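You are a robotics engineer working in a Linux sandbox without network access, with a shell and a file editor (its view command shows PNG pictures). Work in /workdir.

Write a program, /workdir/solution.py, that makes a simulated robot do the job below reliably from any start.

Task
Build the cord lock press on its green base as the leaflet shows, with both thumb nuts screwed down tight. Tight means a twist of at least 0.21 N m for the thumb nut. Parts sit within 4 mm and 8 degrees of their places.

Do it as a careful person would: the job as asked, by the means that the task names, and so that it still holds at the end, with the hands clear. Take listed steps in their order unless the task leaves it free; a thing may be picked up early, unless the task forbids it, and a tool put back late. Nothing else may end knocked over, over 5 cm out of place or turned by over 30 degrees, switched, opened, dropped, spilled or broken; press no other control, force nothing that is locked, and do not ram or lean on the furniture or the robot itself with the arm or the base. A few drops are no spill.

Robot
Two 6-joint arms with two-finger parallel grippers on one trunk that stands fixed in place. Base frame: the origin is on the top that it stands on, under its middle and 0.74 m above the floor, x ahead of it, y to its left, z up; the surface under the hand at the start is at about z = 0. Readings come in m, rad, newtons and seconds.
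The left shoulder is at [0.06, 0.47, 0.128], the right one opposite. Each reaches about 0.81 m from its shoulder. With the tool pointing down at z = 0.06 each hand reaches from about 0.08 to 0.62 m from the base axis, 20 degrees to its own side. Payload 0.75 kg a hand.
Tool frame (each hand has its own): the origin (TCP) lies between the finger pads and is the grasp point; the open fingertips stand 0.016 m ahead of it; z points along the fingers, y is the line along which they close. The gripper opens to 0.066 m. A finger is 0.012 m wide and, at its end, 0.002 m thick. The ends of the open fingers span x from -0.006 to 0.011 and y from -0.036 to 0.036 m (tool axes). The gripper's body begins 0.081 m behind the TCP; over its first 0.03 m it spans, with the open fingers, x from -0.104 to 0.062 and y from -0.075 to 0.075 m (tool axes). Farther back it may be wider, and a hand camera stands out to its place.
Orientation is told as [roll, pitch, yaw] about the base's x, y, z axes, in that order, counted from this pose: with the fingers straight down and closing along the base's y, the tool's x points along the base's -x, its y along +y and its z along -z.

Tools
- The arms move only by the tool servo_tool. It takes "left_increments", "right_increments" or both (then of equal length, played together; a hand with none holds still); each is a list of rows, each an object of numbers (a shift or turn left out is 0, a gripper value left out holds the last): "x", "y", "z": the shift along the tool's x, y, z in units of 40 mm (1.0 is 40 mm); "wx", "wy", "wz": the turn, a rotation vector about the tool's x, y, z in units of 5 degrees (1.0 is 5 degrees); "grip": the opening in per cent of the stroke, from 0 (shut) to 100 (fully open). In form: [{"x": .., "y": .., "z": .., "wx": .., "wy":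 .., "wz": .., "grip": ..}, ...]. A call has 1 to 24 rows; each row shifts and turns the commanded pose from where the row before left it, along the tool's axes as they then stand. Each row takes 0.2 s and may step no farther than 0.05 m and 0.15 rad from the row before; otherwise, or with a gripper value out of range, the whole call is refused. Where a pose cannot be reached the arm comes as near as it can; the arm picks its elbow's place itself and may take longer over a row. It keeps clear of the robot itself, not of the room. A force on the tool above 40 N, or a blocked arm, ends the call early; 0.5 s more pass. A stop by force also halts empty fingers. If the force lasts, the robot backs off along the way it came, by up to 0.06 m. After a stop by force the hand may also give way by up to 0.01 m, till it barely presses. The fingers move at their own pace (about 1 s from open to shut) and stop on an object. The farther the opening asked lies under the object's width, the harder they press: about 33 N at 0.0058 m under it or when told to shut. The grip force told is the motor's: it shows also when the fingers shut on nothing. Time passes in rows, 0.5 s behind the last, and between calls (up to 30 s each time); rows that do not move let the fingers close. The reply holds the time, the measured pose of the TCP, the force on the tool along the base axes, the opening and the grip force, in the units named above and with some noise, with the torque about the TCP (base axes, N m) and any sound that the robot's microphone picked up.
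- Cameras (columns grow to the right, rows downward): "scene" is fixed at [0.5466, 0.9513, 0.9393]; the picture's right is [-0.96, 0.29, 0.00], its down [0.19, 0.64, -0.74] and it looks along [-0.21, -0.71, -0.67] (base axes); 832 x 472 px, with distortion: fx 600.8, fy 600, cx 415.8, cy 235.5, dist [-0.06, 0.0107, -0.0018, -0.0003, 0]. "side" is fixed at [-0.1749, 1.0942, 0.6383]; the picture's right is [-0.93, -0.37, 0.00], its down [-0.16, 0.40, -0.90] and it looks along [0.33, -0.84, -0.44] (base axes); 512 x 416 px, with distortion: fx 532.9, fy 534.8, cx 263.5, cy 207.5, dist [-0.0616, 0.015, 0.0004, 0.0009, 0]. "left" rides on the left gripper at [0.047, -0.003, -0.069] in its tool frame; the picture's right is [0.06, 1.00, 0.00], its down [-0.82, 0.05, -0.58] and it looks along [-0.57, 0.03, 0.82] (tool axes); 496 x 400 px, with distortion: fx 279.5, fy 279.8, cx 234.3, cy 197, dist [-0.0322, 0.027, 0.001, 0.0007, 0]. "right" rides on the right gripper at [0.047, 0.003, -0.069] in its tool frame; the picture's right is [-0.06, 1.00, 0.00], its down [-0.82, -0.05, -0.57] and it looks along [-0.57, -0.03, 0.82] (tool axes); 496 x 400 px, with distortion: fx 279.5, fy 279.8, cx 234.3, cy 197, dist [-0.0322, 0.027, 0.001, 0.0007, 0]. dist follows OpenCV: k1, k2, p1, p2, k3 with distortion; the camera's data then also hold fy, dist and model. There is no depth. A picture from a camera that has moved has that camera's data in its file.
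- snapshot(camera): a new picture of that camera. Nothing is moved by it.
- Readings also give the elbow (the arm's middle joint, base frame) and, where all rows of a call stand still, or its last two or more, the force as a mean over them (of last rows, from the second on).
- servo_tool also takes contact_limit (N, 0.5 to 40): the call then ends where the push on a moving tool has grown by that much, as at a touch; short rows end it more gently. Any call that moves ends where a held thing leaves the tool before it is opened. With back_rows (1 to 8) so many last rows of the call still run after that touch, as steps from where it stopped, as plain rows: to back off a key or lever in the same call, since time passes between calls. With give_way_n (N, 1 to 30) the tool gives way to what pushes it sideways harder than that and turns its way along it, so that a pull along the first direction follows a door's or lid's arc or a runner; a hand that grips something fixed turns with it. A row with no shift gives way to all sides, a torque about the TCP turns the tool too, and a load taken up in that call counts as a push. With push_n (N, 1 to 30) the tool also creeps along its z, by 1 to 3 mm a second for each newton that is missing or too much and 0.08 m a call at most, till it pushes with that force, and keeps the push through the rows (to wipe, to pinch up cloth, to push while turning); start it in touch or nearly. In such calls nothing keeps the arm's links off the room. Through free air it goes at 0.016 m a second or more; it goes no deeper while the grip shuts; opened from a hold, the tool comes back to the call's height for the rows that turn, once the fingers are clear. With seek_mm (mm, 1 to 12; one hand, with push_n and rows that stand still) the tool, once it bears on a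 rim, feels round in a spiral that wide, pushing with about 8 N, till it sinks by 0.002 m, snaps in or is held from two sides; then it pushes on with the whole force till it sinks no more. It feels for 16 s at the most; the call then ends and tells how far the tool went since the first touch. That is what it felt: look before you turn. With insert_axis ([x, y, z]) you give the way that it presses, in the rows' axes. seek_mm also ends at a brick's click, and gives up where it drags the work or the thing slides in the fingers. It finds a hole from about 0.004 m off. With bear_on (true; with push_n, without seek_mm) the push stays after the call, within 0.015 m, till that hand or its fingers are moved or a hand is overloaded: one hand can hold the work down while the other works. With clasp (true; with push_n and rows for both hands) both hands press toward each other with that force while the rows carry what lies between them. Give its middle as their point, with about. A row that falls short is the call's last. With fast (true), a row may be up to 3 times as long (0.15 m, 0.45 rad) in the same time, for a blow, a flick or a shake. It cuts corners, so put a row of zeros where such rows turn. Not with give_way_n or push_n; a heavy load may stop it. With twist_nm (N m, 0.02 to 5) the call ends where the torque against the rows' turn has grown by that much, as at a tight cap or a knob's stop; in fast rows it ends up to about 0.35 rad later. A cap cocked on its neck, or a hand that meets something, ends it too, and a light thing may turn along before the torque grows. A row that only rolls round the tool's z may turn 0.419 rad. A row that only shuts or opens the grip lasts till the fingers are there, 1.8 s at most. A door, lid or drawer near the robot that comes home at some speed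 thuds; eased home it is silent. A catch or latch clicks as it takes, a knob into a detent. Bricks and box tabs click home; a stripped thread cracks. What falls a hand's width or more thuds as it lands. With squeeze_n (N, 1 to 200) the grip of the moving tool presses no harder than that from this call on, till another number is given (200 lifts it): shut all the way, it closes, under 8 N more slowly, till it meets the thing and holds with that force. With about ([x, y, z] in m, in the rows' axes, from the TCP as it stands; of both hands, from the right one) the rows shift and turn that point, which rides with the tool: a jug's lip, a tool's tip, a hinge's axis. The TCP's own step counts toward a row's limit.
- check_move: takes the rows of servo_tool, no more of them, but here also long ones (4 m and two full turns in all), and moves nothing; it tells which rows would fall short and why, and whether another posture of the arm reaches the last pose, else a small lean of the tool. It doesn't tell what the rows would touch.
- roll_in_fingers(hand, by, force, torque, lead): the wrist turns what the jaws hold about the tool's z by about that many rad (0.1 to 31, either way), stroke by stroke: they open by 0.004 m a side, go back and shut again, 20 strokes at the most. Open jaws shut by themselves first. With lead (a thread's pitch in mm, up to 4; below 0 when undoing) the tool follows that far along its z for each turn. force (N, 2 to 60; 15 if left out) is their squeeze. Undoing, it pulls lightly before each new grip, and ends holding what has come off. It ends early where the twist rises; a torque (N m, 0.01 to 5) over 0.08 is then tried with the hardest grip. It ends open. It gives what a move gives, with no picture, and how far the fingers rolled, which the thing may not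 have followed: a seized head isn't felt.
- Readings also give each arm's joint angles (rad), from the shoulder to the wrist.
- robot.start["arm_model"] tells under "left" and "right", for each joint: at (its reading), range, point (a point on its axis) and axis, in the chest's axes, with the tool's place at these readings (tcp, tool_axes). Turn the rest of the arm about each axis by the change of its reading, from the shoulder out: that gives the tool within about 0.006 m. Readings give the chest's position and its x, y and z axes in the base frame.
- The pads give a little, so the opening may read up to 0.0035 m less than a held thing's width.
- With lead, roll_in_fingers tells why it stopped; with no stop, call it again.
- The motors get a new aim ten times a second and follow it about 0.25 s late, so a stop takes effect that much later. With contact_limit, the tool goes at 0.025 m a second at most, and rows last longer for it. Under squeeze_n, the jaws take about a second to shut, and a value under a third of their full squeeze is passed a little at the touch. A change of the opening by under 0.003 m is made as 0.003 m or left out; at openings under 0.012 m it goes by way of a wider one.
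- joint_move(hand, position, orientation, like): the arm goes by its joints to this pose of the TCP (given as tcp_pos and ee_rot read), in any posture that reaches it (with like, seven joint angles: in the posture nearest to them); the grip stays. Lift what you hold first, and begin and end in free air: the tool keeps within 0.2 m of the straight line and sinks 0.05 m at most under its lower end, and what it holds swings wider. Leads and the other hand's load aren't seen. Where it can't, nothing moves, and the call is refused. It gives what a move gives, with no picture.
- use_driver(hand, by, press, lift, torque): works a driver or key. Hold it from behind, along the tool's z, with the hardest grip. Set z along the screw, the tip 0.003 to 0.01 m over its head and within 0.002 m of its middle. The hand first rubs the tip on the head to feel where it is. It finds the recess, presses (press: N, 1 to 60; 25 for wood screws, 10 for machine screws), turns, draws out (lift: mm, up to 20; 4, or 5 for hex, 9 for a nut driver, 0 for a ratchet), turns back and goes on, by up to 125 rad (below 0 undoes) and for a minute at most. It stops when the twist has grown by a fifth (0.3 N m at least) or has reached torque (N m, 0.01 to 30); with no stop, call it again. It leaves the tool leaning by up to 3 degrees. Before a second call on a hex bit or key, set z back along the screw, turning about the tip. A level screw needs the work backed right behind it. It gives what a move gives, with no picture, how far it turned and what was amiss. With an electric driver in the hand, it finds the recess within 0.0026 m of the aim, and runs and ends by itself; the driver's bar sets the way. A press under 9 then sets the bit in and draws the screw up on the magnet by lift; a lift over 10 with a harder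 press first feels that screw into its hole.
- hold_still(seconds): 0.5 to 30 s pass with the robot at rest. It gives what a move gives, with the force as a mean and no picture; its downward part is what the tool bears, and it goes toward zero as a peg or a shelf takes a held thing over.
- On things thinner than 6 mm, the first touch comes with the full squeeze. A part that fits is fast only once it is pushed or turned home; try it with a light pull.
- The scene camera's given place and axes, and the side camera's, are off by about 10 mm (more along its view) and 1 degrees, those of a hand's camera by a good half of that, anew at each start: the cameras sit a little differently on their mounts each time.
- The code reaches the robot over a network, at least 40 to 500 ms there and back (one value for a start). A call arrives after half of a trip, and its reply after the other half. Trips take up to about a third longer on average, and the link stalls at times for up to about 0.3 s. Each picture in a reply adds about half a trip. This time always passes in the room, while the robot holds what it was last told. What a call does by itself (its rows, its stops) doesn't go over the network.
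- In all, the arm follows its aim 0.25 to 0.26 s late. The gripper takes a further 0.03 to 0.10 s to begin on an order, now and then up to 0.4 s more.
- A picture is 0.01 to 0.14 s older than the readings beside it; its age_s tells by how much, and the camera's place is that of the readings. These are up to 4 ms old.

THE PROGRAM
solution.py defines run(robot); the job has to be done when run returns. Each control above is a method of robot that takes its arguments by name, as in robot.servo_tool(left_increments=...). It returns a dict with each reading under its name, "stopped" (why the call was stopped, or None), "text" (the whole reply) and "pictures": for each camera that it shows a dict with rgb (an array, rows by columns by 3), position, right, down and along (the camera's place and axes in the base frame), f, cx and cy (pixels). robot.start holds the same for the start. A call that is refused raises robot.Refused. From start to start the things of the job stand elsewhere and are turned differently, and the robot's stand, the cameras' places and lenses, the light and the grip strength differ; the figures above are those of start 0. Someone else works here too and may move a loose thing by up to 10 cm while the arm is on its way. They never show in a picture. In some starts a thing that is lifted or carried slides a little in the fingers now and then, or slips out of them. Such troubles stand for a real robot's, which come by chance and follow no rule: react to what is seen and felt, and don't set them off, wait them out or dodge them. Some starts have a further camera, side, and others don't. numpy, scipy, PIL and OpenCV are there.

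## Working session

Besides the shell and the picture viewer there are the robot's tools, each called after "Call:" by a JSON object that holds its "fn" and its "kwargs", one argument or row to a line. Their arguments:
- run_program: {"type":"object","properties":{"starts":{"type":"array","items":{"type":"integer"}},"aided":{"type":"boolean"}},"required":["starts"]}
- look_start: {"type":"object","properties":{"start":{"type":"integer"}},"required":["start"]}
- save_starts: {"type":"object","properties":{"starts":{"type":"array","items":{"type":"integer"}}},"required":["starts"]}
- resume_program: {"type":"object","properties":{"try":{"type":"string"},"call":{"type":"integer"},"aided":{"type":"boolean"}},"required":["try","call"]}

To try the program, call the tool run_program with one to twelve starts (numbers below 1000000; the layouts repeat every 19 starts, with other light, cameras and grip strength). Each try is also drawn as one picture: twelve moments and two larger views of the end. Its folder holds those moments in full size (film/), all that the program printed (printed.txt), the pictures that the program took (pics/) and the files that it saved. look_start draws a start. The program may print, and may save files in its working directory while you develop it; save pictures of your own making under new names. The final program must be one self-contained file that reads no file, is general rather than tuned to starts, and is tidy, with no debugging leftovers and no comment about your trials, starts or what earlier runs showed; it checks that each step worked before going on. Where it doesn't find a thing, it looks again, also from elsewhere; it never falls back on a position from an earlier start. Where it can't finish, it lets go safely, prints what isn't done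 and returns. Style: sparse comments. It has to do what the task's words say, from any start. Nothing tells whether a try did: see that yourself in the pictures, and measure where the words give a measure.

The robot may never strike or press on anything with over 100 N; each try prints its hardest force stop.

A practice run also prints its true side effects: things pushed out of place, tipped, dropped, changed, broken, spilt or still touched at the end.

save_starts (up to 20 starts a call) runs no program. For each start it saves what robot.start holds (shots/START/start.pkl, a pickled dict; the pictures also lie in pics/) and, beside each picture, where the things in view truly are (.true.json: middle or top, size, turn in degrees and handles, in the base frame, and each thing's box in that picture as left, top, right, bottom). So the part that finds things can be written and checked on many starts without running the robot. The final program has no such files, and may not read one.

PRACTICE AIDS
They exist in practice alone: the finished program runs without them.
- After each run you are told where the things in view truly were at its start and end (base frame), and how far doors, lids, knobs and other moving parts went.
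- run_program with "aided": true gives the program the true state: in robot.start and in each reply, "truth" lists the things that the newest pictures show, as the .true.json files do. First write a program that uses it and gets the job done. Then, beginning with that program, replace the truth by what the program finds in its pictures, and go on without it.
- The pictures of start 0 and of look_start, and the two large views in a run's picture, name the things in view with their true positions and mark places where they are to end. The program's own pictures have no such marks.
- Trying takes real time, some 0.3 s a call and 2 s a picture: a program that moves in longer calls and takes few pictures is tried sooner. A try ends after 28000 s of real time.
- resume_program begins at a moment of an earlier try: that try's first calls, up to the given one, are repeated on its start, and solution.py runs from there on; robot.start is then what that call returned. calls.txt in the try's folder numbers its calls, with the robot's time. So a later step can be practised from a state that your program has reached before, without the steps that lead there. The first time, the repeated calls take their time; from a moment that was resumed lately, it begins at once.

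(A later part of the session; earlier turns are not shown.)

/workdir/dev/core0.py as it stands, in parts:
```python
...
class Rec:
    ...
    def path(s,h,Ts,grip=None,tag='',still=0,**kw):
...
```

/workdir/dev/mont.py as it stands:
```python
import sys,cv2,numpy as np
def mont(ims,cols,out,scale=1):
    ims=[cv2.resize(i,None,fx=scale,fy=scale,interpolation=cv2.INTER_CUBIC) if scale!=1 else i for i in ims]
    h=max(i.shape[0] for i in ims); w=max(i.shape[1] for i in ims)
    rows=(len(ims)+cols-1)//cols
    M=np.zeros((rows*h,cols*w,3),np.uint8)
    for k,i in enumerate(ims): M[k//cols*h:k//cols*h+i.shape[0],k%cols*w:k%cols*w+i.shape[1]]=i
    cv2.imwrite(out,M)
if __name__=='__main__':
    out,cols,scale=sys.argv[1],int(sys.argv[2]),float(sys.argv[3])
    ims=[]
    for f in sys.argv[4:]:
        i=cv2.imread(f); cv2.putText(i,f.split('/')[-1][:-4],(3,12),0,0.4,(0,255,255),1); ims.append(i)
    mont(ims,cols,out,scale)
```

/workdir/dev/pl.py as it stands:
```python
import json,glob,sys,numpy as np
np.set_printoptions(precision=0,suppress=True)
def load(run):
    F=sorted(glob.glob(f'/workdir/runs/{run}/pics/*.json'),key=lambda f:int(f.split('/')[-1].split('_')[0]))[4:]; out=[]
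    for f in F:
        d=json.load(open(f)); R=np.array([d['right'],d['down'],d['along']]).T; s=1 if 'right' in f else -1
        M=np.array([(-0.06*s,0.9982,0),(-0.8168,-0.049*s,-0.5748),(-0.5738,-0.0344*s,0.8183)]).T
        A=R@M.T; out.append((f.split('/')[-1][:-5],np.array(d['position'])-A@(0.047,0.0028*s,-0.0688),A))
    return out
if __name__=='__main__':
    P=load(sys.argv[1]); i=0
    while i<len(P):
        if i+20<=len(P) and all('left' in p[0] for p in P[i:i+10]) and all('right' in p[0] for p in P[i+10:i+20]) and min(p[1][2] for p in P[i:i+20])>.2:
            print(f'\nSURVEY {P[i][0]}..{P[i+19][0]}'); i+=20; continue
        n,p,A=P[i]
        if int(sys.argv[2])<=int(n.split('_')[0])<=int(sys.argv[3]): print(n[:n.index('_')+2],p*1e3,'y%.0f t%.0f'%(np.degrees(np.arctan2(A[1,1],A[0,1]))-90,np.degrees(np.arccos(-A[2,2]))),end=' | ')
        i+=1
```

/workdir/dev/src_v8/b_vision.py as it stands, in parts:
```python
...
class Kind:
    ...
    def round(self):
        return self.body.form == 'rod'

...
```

View /tmp/m1.png

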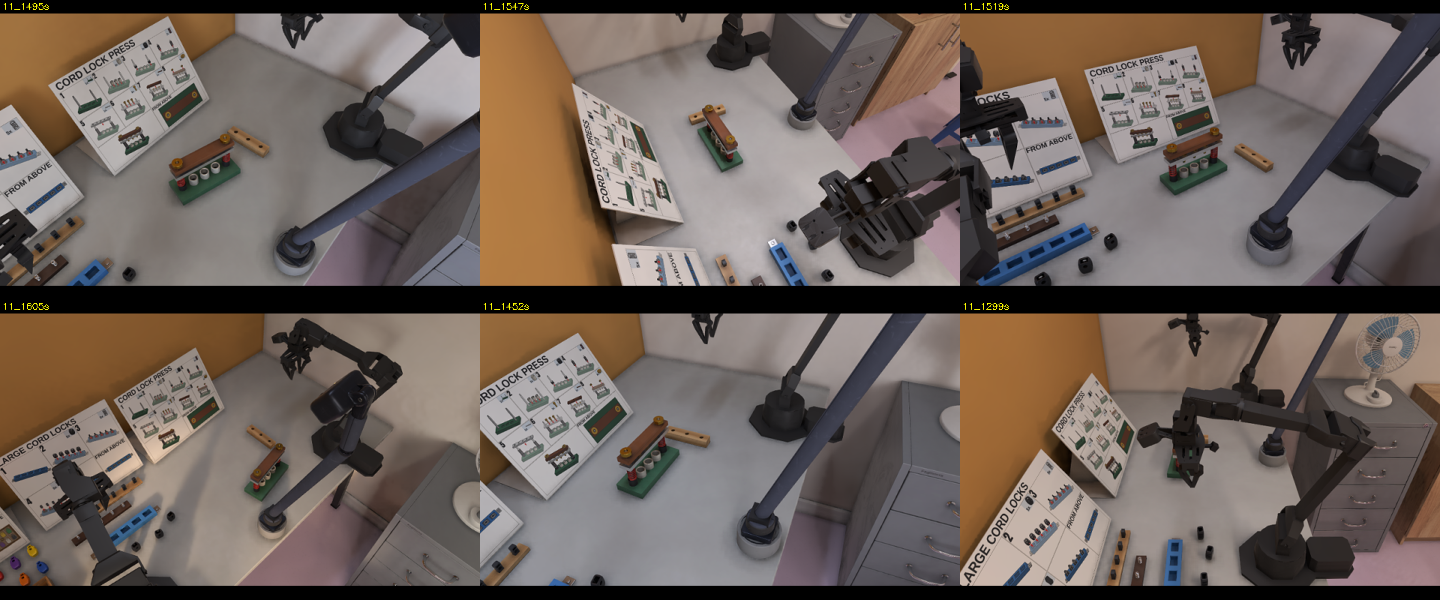

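Call:
{"fn": "run_program", "kwargs": {
  "starts": [127,128,129,130,131]
}}

```text
start 127: the program ran to its end; ended at 1780 s after 1083 calls; force stops 0; side effects: none; picture: runs/033_start127/film.png
truly, at the start (base frame, m): press base middle [0.347, -0.124, 0.067], turned -87.0 degrees; press nest middle [0.295, 0.172, 0.013], turned 38.0 degrees; brass punch middle [0.298, 0.076, 0.019], turned -23.0 degrees; press nest middle [0.196, -0.217, 0.013], turned 90.0 degrees; brass punch middle [0.153, -0.233, 0.019], turned 131.0 degrees; press nest middle [0.355, 0.099, 0.013], turned -150.0 degrees; brass punch middle [0.353, 0.016, 0.019], turned 100.0 degrees; stop collar middle [0.402, 0.03, 0.01], turned -94.0 degrees; return spring middle [0.149, 0.007, 0.023], turned -104.0 degrees; stop collar middle [0.435, 0.123, 0.01], turned -33.0 degrees; return spring middle [0.444, -0.237, 0.023], turned -81.0 degrees; punch plate middle [0.165, -0.071, 0.006], turned -5.0 degrees; palm bar middle [0.459, -0.036, 0.007], turned -91.0 degrees; thumb nut middle [0.454, -0.423, 0.007], turned 118.0 degrees; thumb nut middle [0.18, -0.147, 0.007], turned 19.0 degrees; punch holder middle [0.31, -0.27, 0.012], turned 0.0 degrees
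truly, at the end (base frame, m): press base middle [0.342, -0.123, 0.067], turned -83.0 degrees; press nest middle [0.337, -0.087, 0.028], turned 44.0 degrees; brass punch middle [0.341, -0.123, 0.089], turned 73.0 degrees; press nest middle [0.341, -0.123, 0.028], turned 127.0 degrees; brass punch middle [0.338, -0.086, 0.089], turned -57.0 degrees; press nest middle [0.345, -0.158, 0.028], turned 78.0 degrees; brass punch middle [0.346, -0.159, 0.089], turned -105.0 degrees; stop collar middle [0.35, -0.195, 0.032], turned -28.0 degrees; return spring middle [0.333, -0.05, 0.064], turned -60.0 degrees; stop collar middle [0.333, -0.051, 0.032], turned -27.0 degrees; return spring middle [0.35, -0.196, 0.064], turned 74.0 degrees; punch plate middle [0.342, -0.122, 0.092], turned -83.0 degrees; palm bar middle [0.341, -0.124, 0.115], turned -83.0 degrees; thumb nut middle [0.35, -0.194, 0.128], turned -135.0 degrees; thumb nut middle [0.333, -0.051, 0.129], turned -55.0 degrees; large housing middle [0.26, 0.39, 0.018], turned -85.0 degrees
Setback: the nest is not where it was.
Setback: the right arm stopped in row 8 (right hand): the held thing left the tool; the commanded pose is now the measured one.
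The press is built and both nuts are tight.

start 128: the program ran to its end; ended at 1410 s after 969 calls; force stops 0; side effects: none; picture: runs/033_start128/film.png
truly, at the start (base frame, m): press base middle [0.299, -0.127, 0.067], turned -90.0 degrees; press nest middle [0.376, 0.155, 0.013], turned -140.0 degrees; brass punch middle [0.394, -0.295, 0.019], turned 141.0 degrees; press nest middle [0.386, -0.244, 0.013], turned -130.0 degrees; brass punch middle [0.155, -0.216, 0.019], turned 134.0 degrees; press nest middle [0.423, 0.101, 0.013], turned -166.0 degrees; brass punch middle [0.144, -0.274, 0.019], turned -68.0 degrees; stop collar middle [0.237, 0.007, 0.01], turned 37.0 degrees; return spring middle [0.365, 0.037, 0.023], turned -147.0 degrees; stop collar middle [0.199, -0.19, 0.01], turned 124.0 degrees; return spring middle [0.287, 0.07, 0.023], turned -10.0 degrees; punch plate middle [0.124, -0.089, 0.006], turned 2.0 degrees; palm bar middle [0.451, -0.13, 0.007], turned -93.0 degrees; thumb nut middle [0.091, -0.178, 0.007], turned -106.0 degrees; thumb nut middle [0.255, -0.349, 0.007], turned -95.0 degrees; large spring middle [0.38, 0.425, 0.021], turned -90.0 degrees
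truly, at the end (base frame, m): press base middle [0.299, -0.127, 0.067], turned -90.0 degrees; press nest middle [0.298, -0.09, 0.028], turned -67.0 degrees; brass punch middle [0.3, -0.091, 0.089], turned 170.0 degrees; press nest middle [0.299, -0.127, 0.028], turned 64.0 degrees; brass punch middle [0.3, -0.163, 0.089], turned 11.0 degrees; press nest middle [0.298, -0.163, 0.028], turned 58.0 degrees; stop collar middle [0.299, -0.199, 0.032], turned 160.0 degrees; return spring middle [0.299, -0.2, 0.064], turned -69.0 degrees; stop collar middle [0.298, -0.054, 0.032], turned 108.0 degrees; return spring middle [0.299, -0.053, 0.064], turned 67.0 degrees; punch plate middle [0.299, -0.127, 0.092], turned 90.0 degrees; palm bar middle [0.298, -0.127, 0.115], turned -90.0 degrees; thumb nut middle [0.299, -0.199, 0.128], turned 140.0 degrees; thumb nut middle [0.298, -0.055, 0.129], turned -110.0 degrees; spring peg bar middle [0.38, 0.425, 0.009], turned -90.0 degrees; large plunger middle [0.44, 0.427, 0.023], turned -90.0 degrees
The press is built and both nuts are tight.

start 129: the program ran to its end; ended at 1313 s after 965 calls; force stops 0; side effects: none; picture: runs/033_start129/film.png
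truly, at the start (base frame, m): press base middle [0.348, 0.001, 0.067], turned -94.0 degrees; press nest middle [0.151, 0.122, 0.013], turned -99.0 degrees; brass punch middle [0.162, -0.004, 0.019], turned 172.0 degrees; press nest middle [0.17, 0.045, 0.013], turned -30.0 degrees; brass punch middle [0.243, 0.0, 0.019], turned 176.0 degrees; press nest middle [0.362, 0.153, 0.013], turned 103.0 degrees; brass punch middle [0.478, -0.311, 0.019], turned -148.0 degrees; stop collar middle [0.439, 0.076, 0.01], turned -85.0 degrees; return spring middle [0.49, 0.192, 0.023], turned -77.0 degrees; stop collar middle [0.313, 0.239, 0.01], turned -50.0 degrees; return spring middle [0.267, 0.223, 0.023], turned 10.0 degrees; punch plate middle [0.238, -0.309, 0.006], turned 130.0 degrees; palm bar middle [0.497, -0.045, 0.007], turned -89.0 degrees; thumb nut middle [0.215, -0.052, 0.007], turned 166.0 degrees; thumb nut middle [0.422, -0.132, 0.007], turned 136.0 degrees; punch holder middle [0.31, -0.17, 0.012], turned 0.0 degrees
truly, at the end (base frame, m): press base middle [0.347, 0.001, 0.067], turned -94.0 degrees; press nest middle [0.35, 0.036, 0.028], turned -58.0 degrees; brass punch middle [0.35, 0.037, 0.089], turned -102.0 degrees; press nest middle [0.347, 0.001, 0.028], turned -64.0 degrees; brass punch middle [0.346, -0.035, 0.089], turned 111.0 degrees; press nest middle [0.345, -0.035, 0.028], turned 174.0 degrees; brass punch middle [0.348, 0.001, 0.089], turned -62.0 degrees; stop collar middle [0.342, -0.071, 0.032], turned -90.0 degrees; return spring middle [0.343, -0.07, 0.064], turned -88.0 degrees; stop collar middle [0.353, 0.073, 0.032], turned 17.0 degrees; return spring middle [0.353, 0.074, 0.064], turned 107.0 degrees; punch plate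 middle [0.348, 0.001, 0.092], turned 86.0 degrees; palm bar middle [0.348, 0.001, 0.115], turned 85.0 degrees; thumb nut middle [0.353, 0.072, 0.129], turned 155.0 degrees; thumb nut middle [0.342, -0.071, 0.128], turned -155.0 degrees; large housing middle [0.245, 0.405, 0.018], turned -106.0 degrees
The press is built and both nuts are tight.

start 130: the program ran to its end; ended at 1716 s after 1127 calls; force stops 0; side effects: none; picture: runs/033_start130/film.png
truly, at the start (base frame, m): press base middle [0.331, 0.032, 0.067], turned -97.0 degrees; press nest middle [0.166, 0.295, 0.013], turned 144.0 degrees; brass punch middle [0.406, -0.108, 0.019], turned 173.0 degrees; press nest middle [0.112, -0.112, 0.013], turned -32.0 degrees; brass punch middle [0.172, -0.043, 0.019], turned 170.0 degrees; press nest middle [0.279, 0.338, 0.013], turned -12.0 degrees; brass punch middle [0.301, -0.231, 0.019], turned 161.0 degrees; stop collar middle [0.439, 0.198, 0.01], turned -110.0 degrees; return spring middle [0.227, 0.066, 0.023], turned -95.0 degrees; stop collar middle [0.404, 0.278, 0.01], turned -55.0 degrees; return spring middle [0.365, -0.114, 0.023], turned 26.0 degrees; punch plate middle [0.158, 0.165, 0.006], turned 38.0 degrees; palm bar middle [0.443, 0.038, 0.007], turned -88.0 degrees; thumb nut middle [0.406, -0.186, 0.007], turned -20.0 degrees; thumb nut middle [0.244, -0.197, 0.007], turned -120.0 degrees; punch holder middle [0.26, -0.12, 0.012], turned 0.0 degrees
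truly, at the end (base frame, m): press base middle [0.328, 0.031, 0.067], turned -95.0 degrees; press nest middle [0.332, 0.067, 0.028], turned 33.0 degrees; brass punch middle [0.329, 0.032, 0.089], turned 93.0 degrees; press nest middle [0.326, -0.004, 0.028], turned 6.0 degrees; press nest middle [0.328, 0.032, 0.028], turned 28.0 degrees; brass punch middle [0.331, 0.068, 0.089], turned 19.0 degrees; stop collar middle [0.322, -0.04, 0.032], turned 134.0 degrees; return spring middle [0.322, -0.042, 0.064], turned 168.0 degrees; stop collar middle [0.335, 0.103, 0.032], turned -153.0 degrees; return spring middle [0.334, 0.102, 0.064], turned -118.0 degrees; punch plate middle [0.329, 0.031, 0.092], turned -95.0 degrees; palm bar middle [0.329, 0.031, 0.115], turned -95.0 degrees; thumb nut middle [0.322, -0.04, 0.128], turned -137.0 degrees; thumb nut middle [0.335, 0.103, 0.129], turned 13.0 degrees; large housing middle [0.22, 0.385, 0.018], turned -82.0 degrees; large housing middle [0.195, 0.455, 0.018], turned -106.0 degrees
Setback: the plate does not go in.
The press is built and both nuts are tight.

start 131: the program ran to its end; ended at 1655 s after 1019 calls; force stops 0; side effects: none; picture: runs/033_start131/film.png
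truly, at the start (base frame, m): press base middle [0.289, -0.071, 0.067], turned -91.0 degrees; press nest middle [0.129, 0.171, 0.013], turned -80.0 degrees; brass punch middle [0.101, -0.244, 0.019], turned -157.0 degrees; press nest middle [0.087, 0.056, 0.013], turned 130.0 degrees; brass punch middle [0.356, 0.059, 0.019], turned -31.0 degrees; press nest middle [0.404, -0.132, 0.013], turned 163.0 degrees; brass punch middle [0.472, -0.302, 0.019], turned 33.0 degrees; stop collar middle [0.295, 0.105, 0.01], turned 143.0 degrees; return spring middle [0.312, 0.214, 0.023], turned -6.0 degrees; stop collar middle [0.143, -0.02, 0.01], turned 144.0 degrees; return spring middle [0.137, 0.031, 0.023], turned 96.0 degrees; punch plate middle [0.201, -0.076, 0.006], turned -91.0 degrees; palm bar middle [0.312, -0.372, 0.007], turned 102.0 degrees; thumb nut middle [0.383, -0.276, 0.007], turned 73.0 degrees; thumb nut middle [0.141, -0.107, 0.007], turned -3.0 degrees; large spring middle [0.38, 0.475, 0.021], turned -90.0 degrees
truly, at the end (base frame, m): press base middle [0.289, -0.07, 0.067], turned -90.0 degrees; press nest middle [0.289, -0.105, 0.028], turned 26.0 degrees; brass punch middle [0.289, -0.035, 0.089], turned 63.0 degrees; press nest middle [0.29, -0.034, 0.028], turned 99.0 degrees; brass punch middle [0.29, -0.071, 0.089], turned -180.0 degrees; press nest middle [0.29, -0.07, 0.028], turned 28.0 degrees; brass punch middle [0.289, -0.106, 0.089], turned -134.0 degrees; stop collar middle [0.29, 0.002, 0.032], turned 68.0 degrees; return spring middle [0.29, 0.002, 0.064], turned 83.0 degrees; stop collar middle [0.289, -0.142, 0.032], turned 98.0 degrees; return spring middle [0.289, -0.143, 0.064], turned -113.0 degrees; punch plate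 middle [0.29, -0.07, 0.092], turned 90.0 degrees; palm bar middle [0.29, -0.07, 0.115], turned -90.0 degrees; thumb nut middle [0.289, 0.002, 0.129], turned 63.0 degrees; thumb nut middle [0.289, -0.142, 0.128], turned -105.0 degrees; large housing middle [0.21, 0.44, 0.018], turned -85.0 degrees
Setback: the right arm stopped in row 9 (right hand): the held thing left the tool; the commanded pose is now the measured one.
The press is built and both nuts are tight.
```

```bash
cd /workdir && python - <<'E'
import sys; sys.path.insert(0,'dev')
from pl import *
import subprocess
files=[]
for run in ('033_start128','033_start130'):
    P=load(run)
    # bar pick = last low pick before the nuts; list pictures high above the base before it
    lows=[i for i,(n,p,A) in enumerate(P) if p[2]<0.035]
    groups=[i for i in lows if i-1 not in lows]
    bar=groups[-3]
    print(run,[(P[i][0],(P[i][1]*1e3).round().tolist()) for i in range(bar-3,bar+6)])
    files+=[f'runs/{run}/pics/{P[i][0]}.png' for i in (bar-2,bar+2,bar+3)]
subprocess.run(['python','dev/mont.py','/tmp/m1.png','3','1.0',*files])
E
for r in 032_start122 033_start127 033_start130 033_start131; do echo; echo == $r; python dev/pl.py $r 0 2000 | awk '/SURVEY/{print prev_tail; print $0} {n=split($0,a,"|"); if(n>3) prev_tail=a[n-3]"|"a[n-2]"|"a[n-1]; }' | tail -n +3; done
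```

```text
033_start128 [('565_right', [417.0, -150.0, 51.0]), ('576_right', [412.0, -148.0, 62.0]), ('579_right', [416.0, -146.0, 61.0]), ('585_right', [415.0, -139.0, 18.0]), ('591_right', [416.0, -140.0, 62.0]), ('593_right', [249.0, -151.0, 163.0]), ('595_right', [347.0, -150.0, 168.0]), ('598_right', [297.0, -122.0, 157.0]), ('608_right', [297.0, -123.0, 124.0])]
033_start130 [('757_left', [327.0, 34.0, 133.0]), ('761_left', [320.0, 35.0, 180.0]), ('765_right', [405.0, -188.0, 71.0]), ('770_right', [404.0, -184.0, 22.0]), ('776_right', [406.0, -185.0, 65.0]), ('779_right', [318.0, -99.0, 162.0]), ('783_right', [321.0, -38.0, 161.0]), ('794_right', [320.0, -38.0, 148.0]), ('798_right', [322.0, -38.0, 146.0])]

== 032_start122
 452_l [330.  13. 161.] y-94 t2 | 457_r [  94. -144.   96.] y-178 t2 | 462_r [  93. -148.   44.] y-177 tnan 
SURVEY 475_left..516_right
 635_r [329. -16. 172.] y-84 t1 | 638_r [ 261. -263.   73.] y-178 t2 | 643_r [ 262. -264.   20.] y-177 t0 
SURVEY 659_left..699_right

== 033_start127

SURVEY 068_left..114_right
 635_r [ 175. -137.   71.] y-176 t3 | 641_r [ 176. -142.   20.] y-175 t2 | 645_r [ 177. -143.   66.] y-175 t2 
SURVEY 653_left..693_right

== 033_start130
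 464_l [327.  30. 159.] y-93 t2 | 486_l [218.  96.  71.] y-86 t3 | 495_l [216.  99.  65.] y-86 t4 
SURVEY 497_left..538_right

== 033_start131
 591_r [ 385. -271.   73.] y-179 t2 | 598_r [ 383. -270.   22.] y-179 t1 | 605_r [ 381. -278.   67.] y-179 t1 
SURVEY 615_left..655_right/workdir/dev/pl.py:16: RuntimeWarning: invalid value encountered in arccos
  if int(sys.argv[2])<=int(n.split('_')[0])<=int(sys.argv[3]): print(n[:n.index('_')+2],p*1e3,'y%.0f t%.0f'%(np.degrees(np.arctan2(A[1,1],A[0,1]))-90,np.degrees(np.arccos(-A[2,2]))),end=' | ')
/workdir/dev/pl.py:16: RuntimeWarning: invalid value encountered in arccos
  if int(sys.argv[2])<=int(n.split('_')[0])<=int(sys.argv[3]): print(n[:n.index('_')+2],p*1e3,'y%.0f t%.0f'%(np.degrees(np.arctan2(A[1,1],A[0,1]))-90,np.degrees(np.arccos(-A[2,2]))),end=' | ')
```

View /tmp/m1.png

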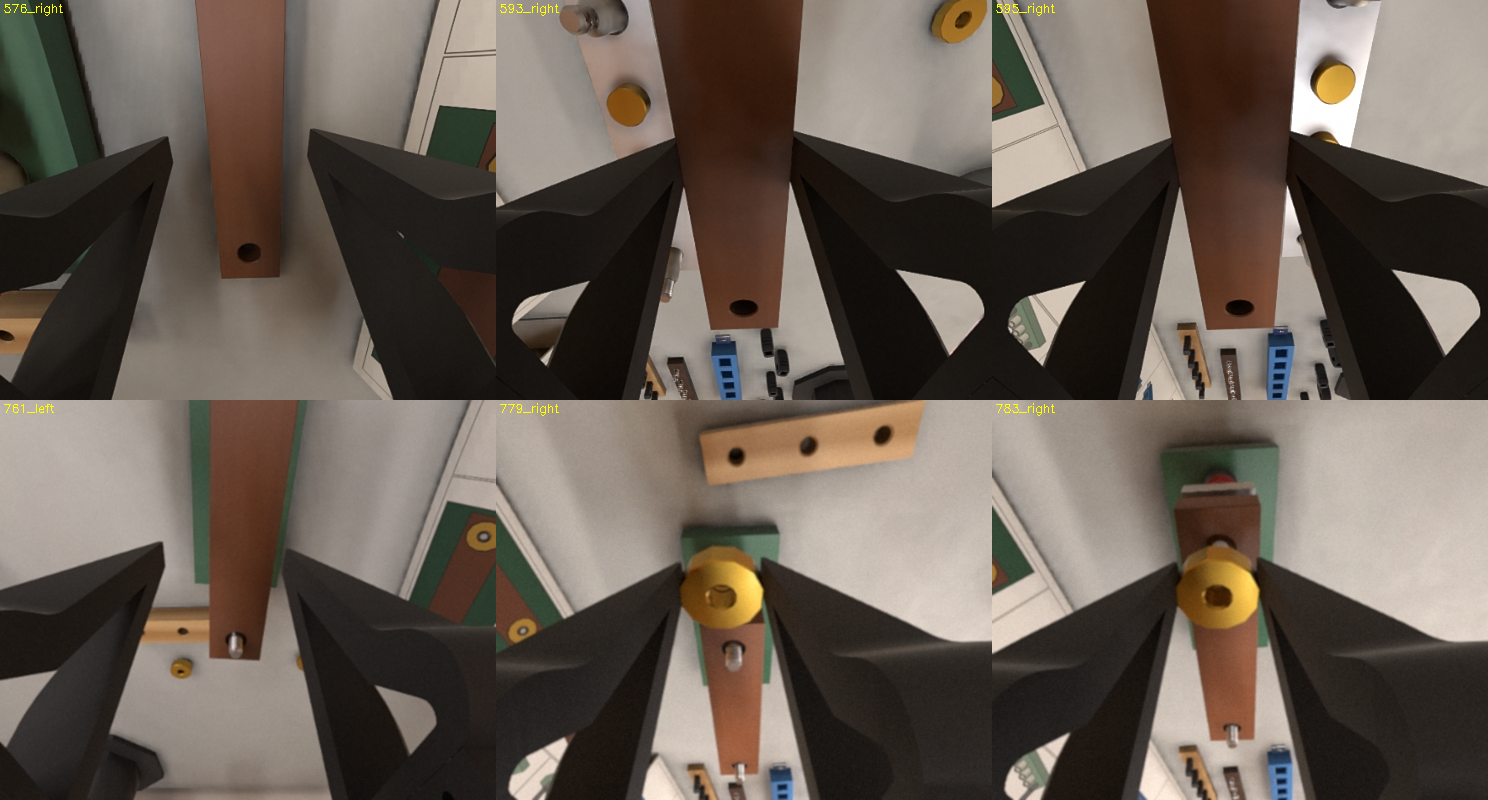

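```bash
cd /workdir && python - <<'E'
import sys; sys.path.insert(0,'dev')
from pl import *
import subprocess
files=[]
for run,lo,hi in (('033_start128',380,565),('033_start130',590,745)):
    P=[p for p in load(run) if lo<=int(p[0].split('_')[0])<=hi]
    rel=[P[i] for i in range(1,len(P)) if 0.095<P[i-1][1][2]<0.125 and P[i][1][2]-P[i-1][1][2]>0.035]
    print(run,[(n,(p*1e3).round().tolist()) for n,p,A in rel])
    files+=[f'runs/{run}/pics/{n}.png' for n,p,A in rel[-3:]]
subprocess.run(['python','dev/mont.py','/tmp/m1.png','3','1.0',*files])
E
python dev/mont.py /tmp/m2.png 4 0.75 runs/032_start122/pics/462_right.png runs/032_start122/pics/643_right.png runs/033_start127/pics/645_right.png runs/033_start131/pics/605_right.png $(ls runs/033_start130/pics/*.png | awk -F/ '{split($NF,a,"_"); if(a[1]>=410 && a[1]<=486) print a[1], $0}' | sort -n | cut -d' ' -f2 | tail -4)
```

```text
033_start128 [('443_right', [298.0, -125.0, 147.0]), ('479_right', [297.0, -160.0, 164.0]), ('516_right', [298.0, -87.0, 158.0]), ('551_right', [301.0, -125.0, 162.0])]
033_start130 [('602_left', [269.0, -28.0, 208.0]), ('640_right', [340.0, -28.0, 201.0]), ('660_right', [327.0, 36.0, 171.0]), ('695_right', [326.0, 69.0, 173.0])]
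```

View /tmp/m1.png

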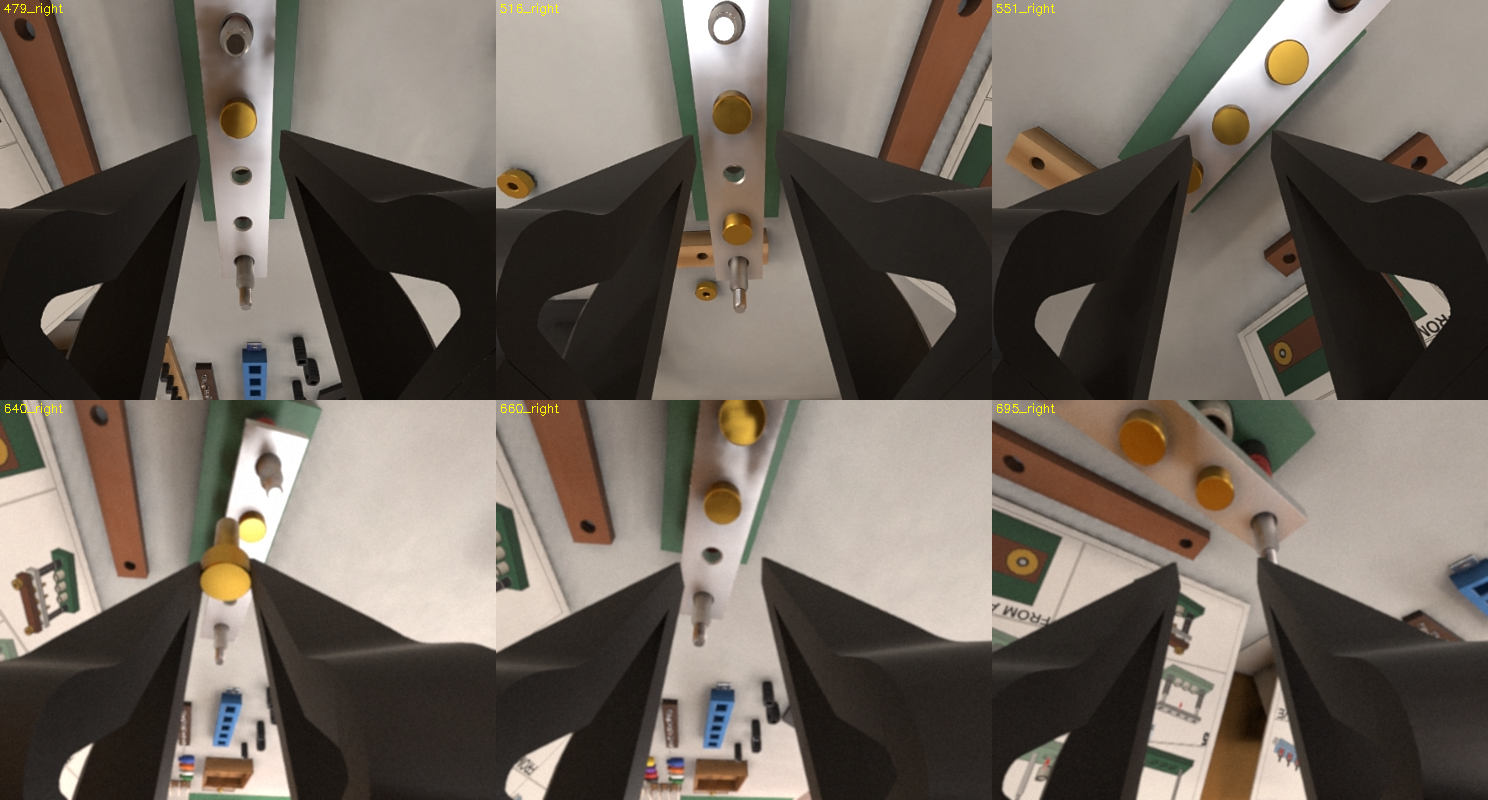

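View /tmp/m2.png

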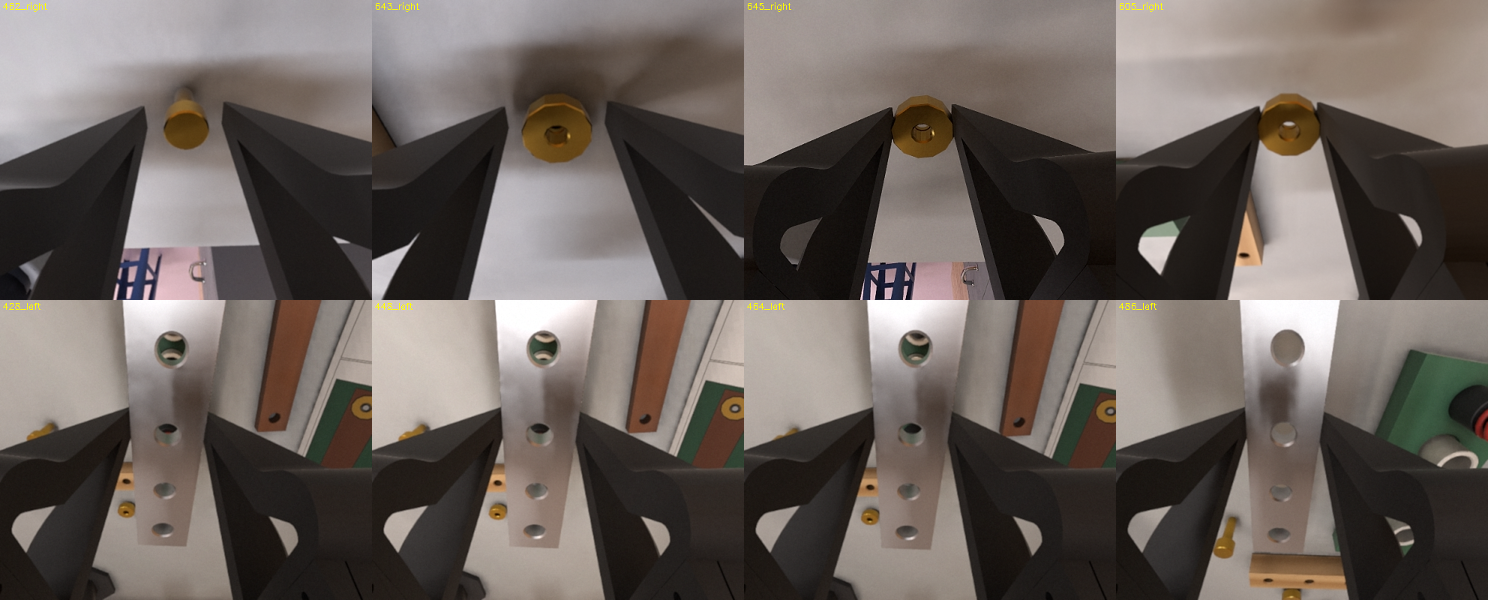

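```bash
cd /workdir && cmp solution.py runs/033_start131/solution.py && cmp solution.py runs/032_start122/solution.py && echo "same file as tried"; python -m pyflakes solution.py; grep -nE "debug|truth|open\(|pickle|\.true" solution.py; grep -nE "^(import|from) " solution.py; grep -n "#" solution.py; tail -12 solution.py
```

```text
same file as tried
2:from dataclasses import dataclass
3:from functools import cached_property, lru_cache
5:import cv2
6:import numpy as np
7:from scipy.linalg import block_diag
8:from scipy.spatial.transform import Rotation
24:# ---------------------------------------------------------------- poses
88:# ---------------------------------------------------------------- kinematics
135:# ---------------------------------------------------------------- the things
292:# ---------------------------------------------------------------- pictures
610:# ---------------------------------------------------------------- what is known of the room
815:# ---------------------------------------------------------------- finding things
1049:# ---------------------------------------------------------------- moving an arm
1209:# ---------------------------------------------------------------- keeping clear
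1323:# ---------------------------------------------------------------- the job
1449:    # ---- moving
1500:    # ---- looking
1667:    # ---- planning
1774:    # ---- handling
1903:    # ---- the nuts
2028:    # ---- the whole
        return missing + ['a nut is not tight' for seat in self.seats
                          if seat.kind is NUT and seat.part and not seat.tight]


def run(robot):
    job = Job(robot)
    try:
        job.persist(job.build, 20)
    finally:
        job.persist(job.withdraw, 3)
        undone = job.undone()
        print(f"Not done: {'; '.join(undone)}." if undone else 'The press is built and both nuts are tight.')
python3.13: No module named pyflakes
```

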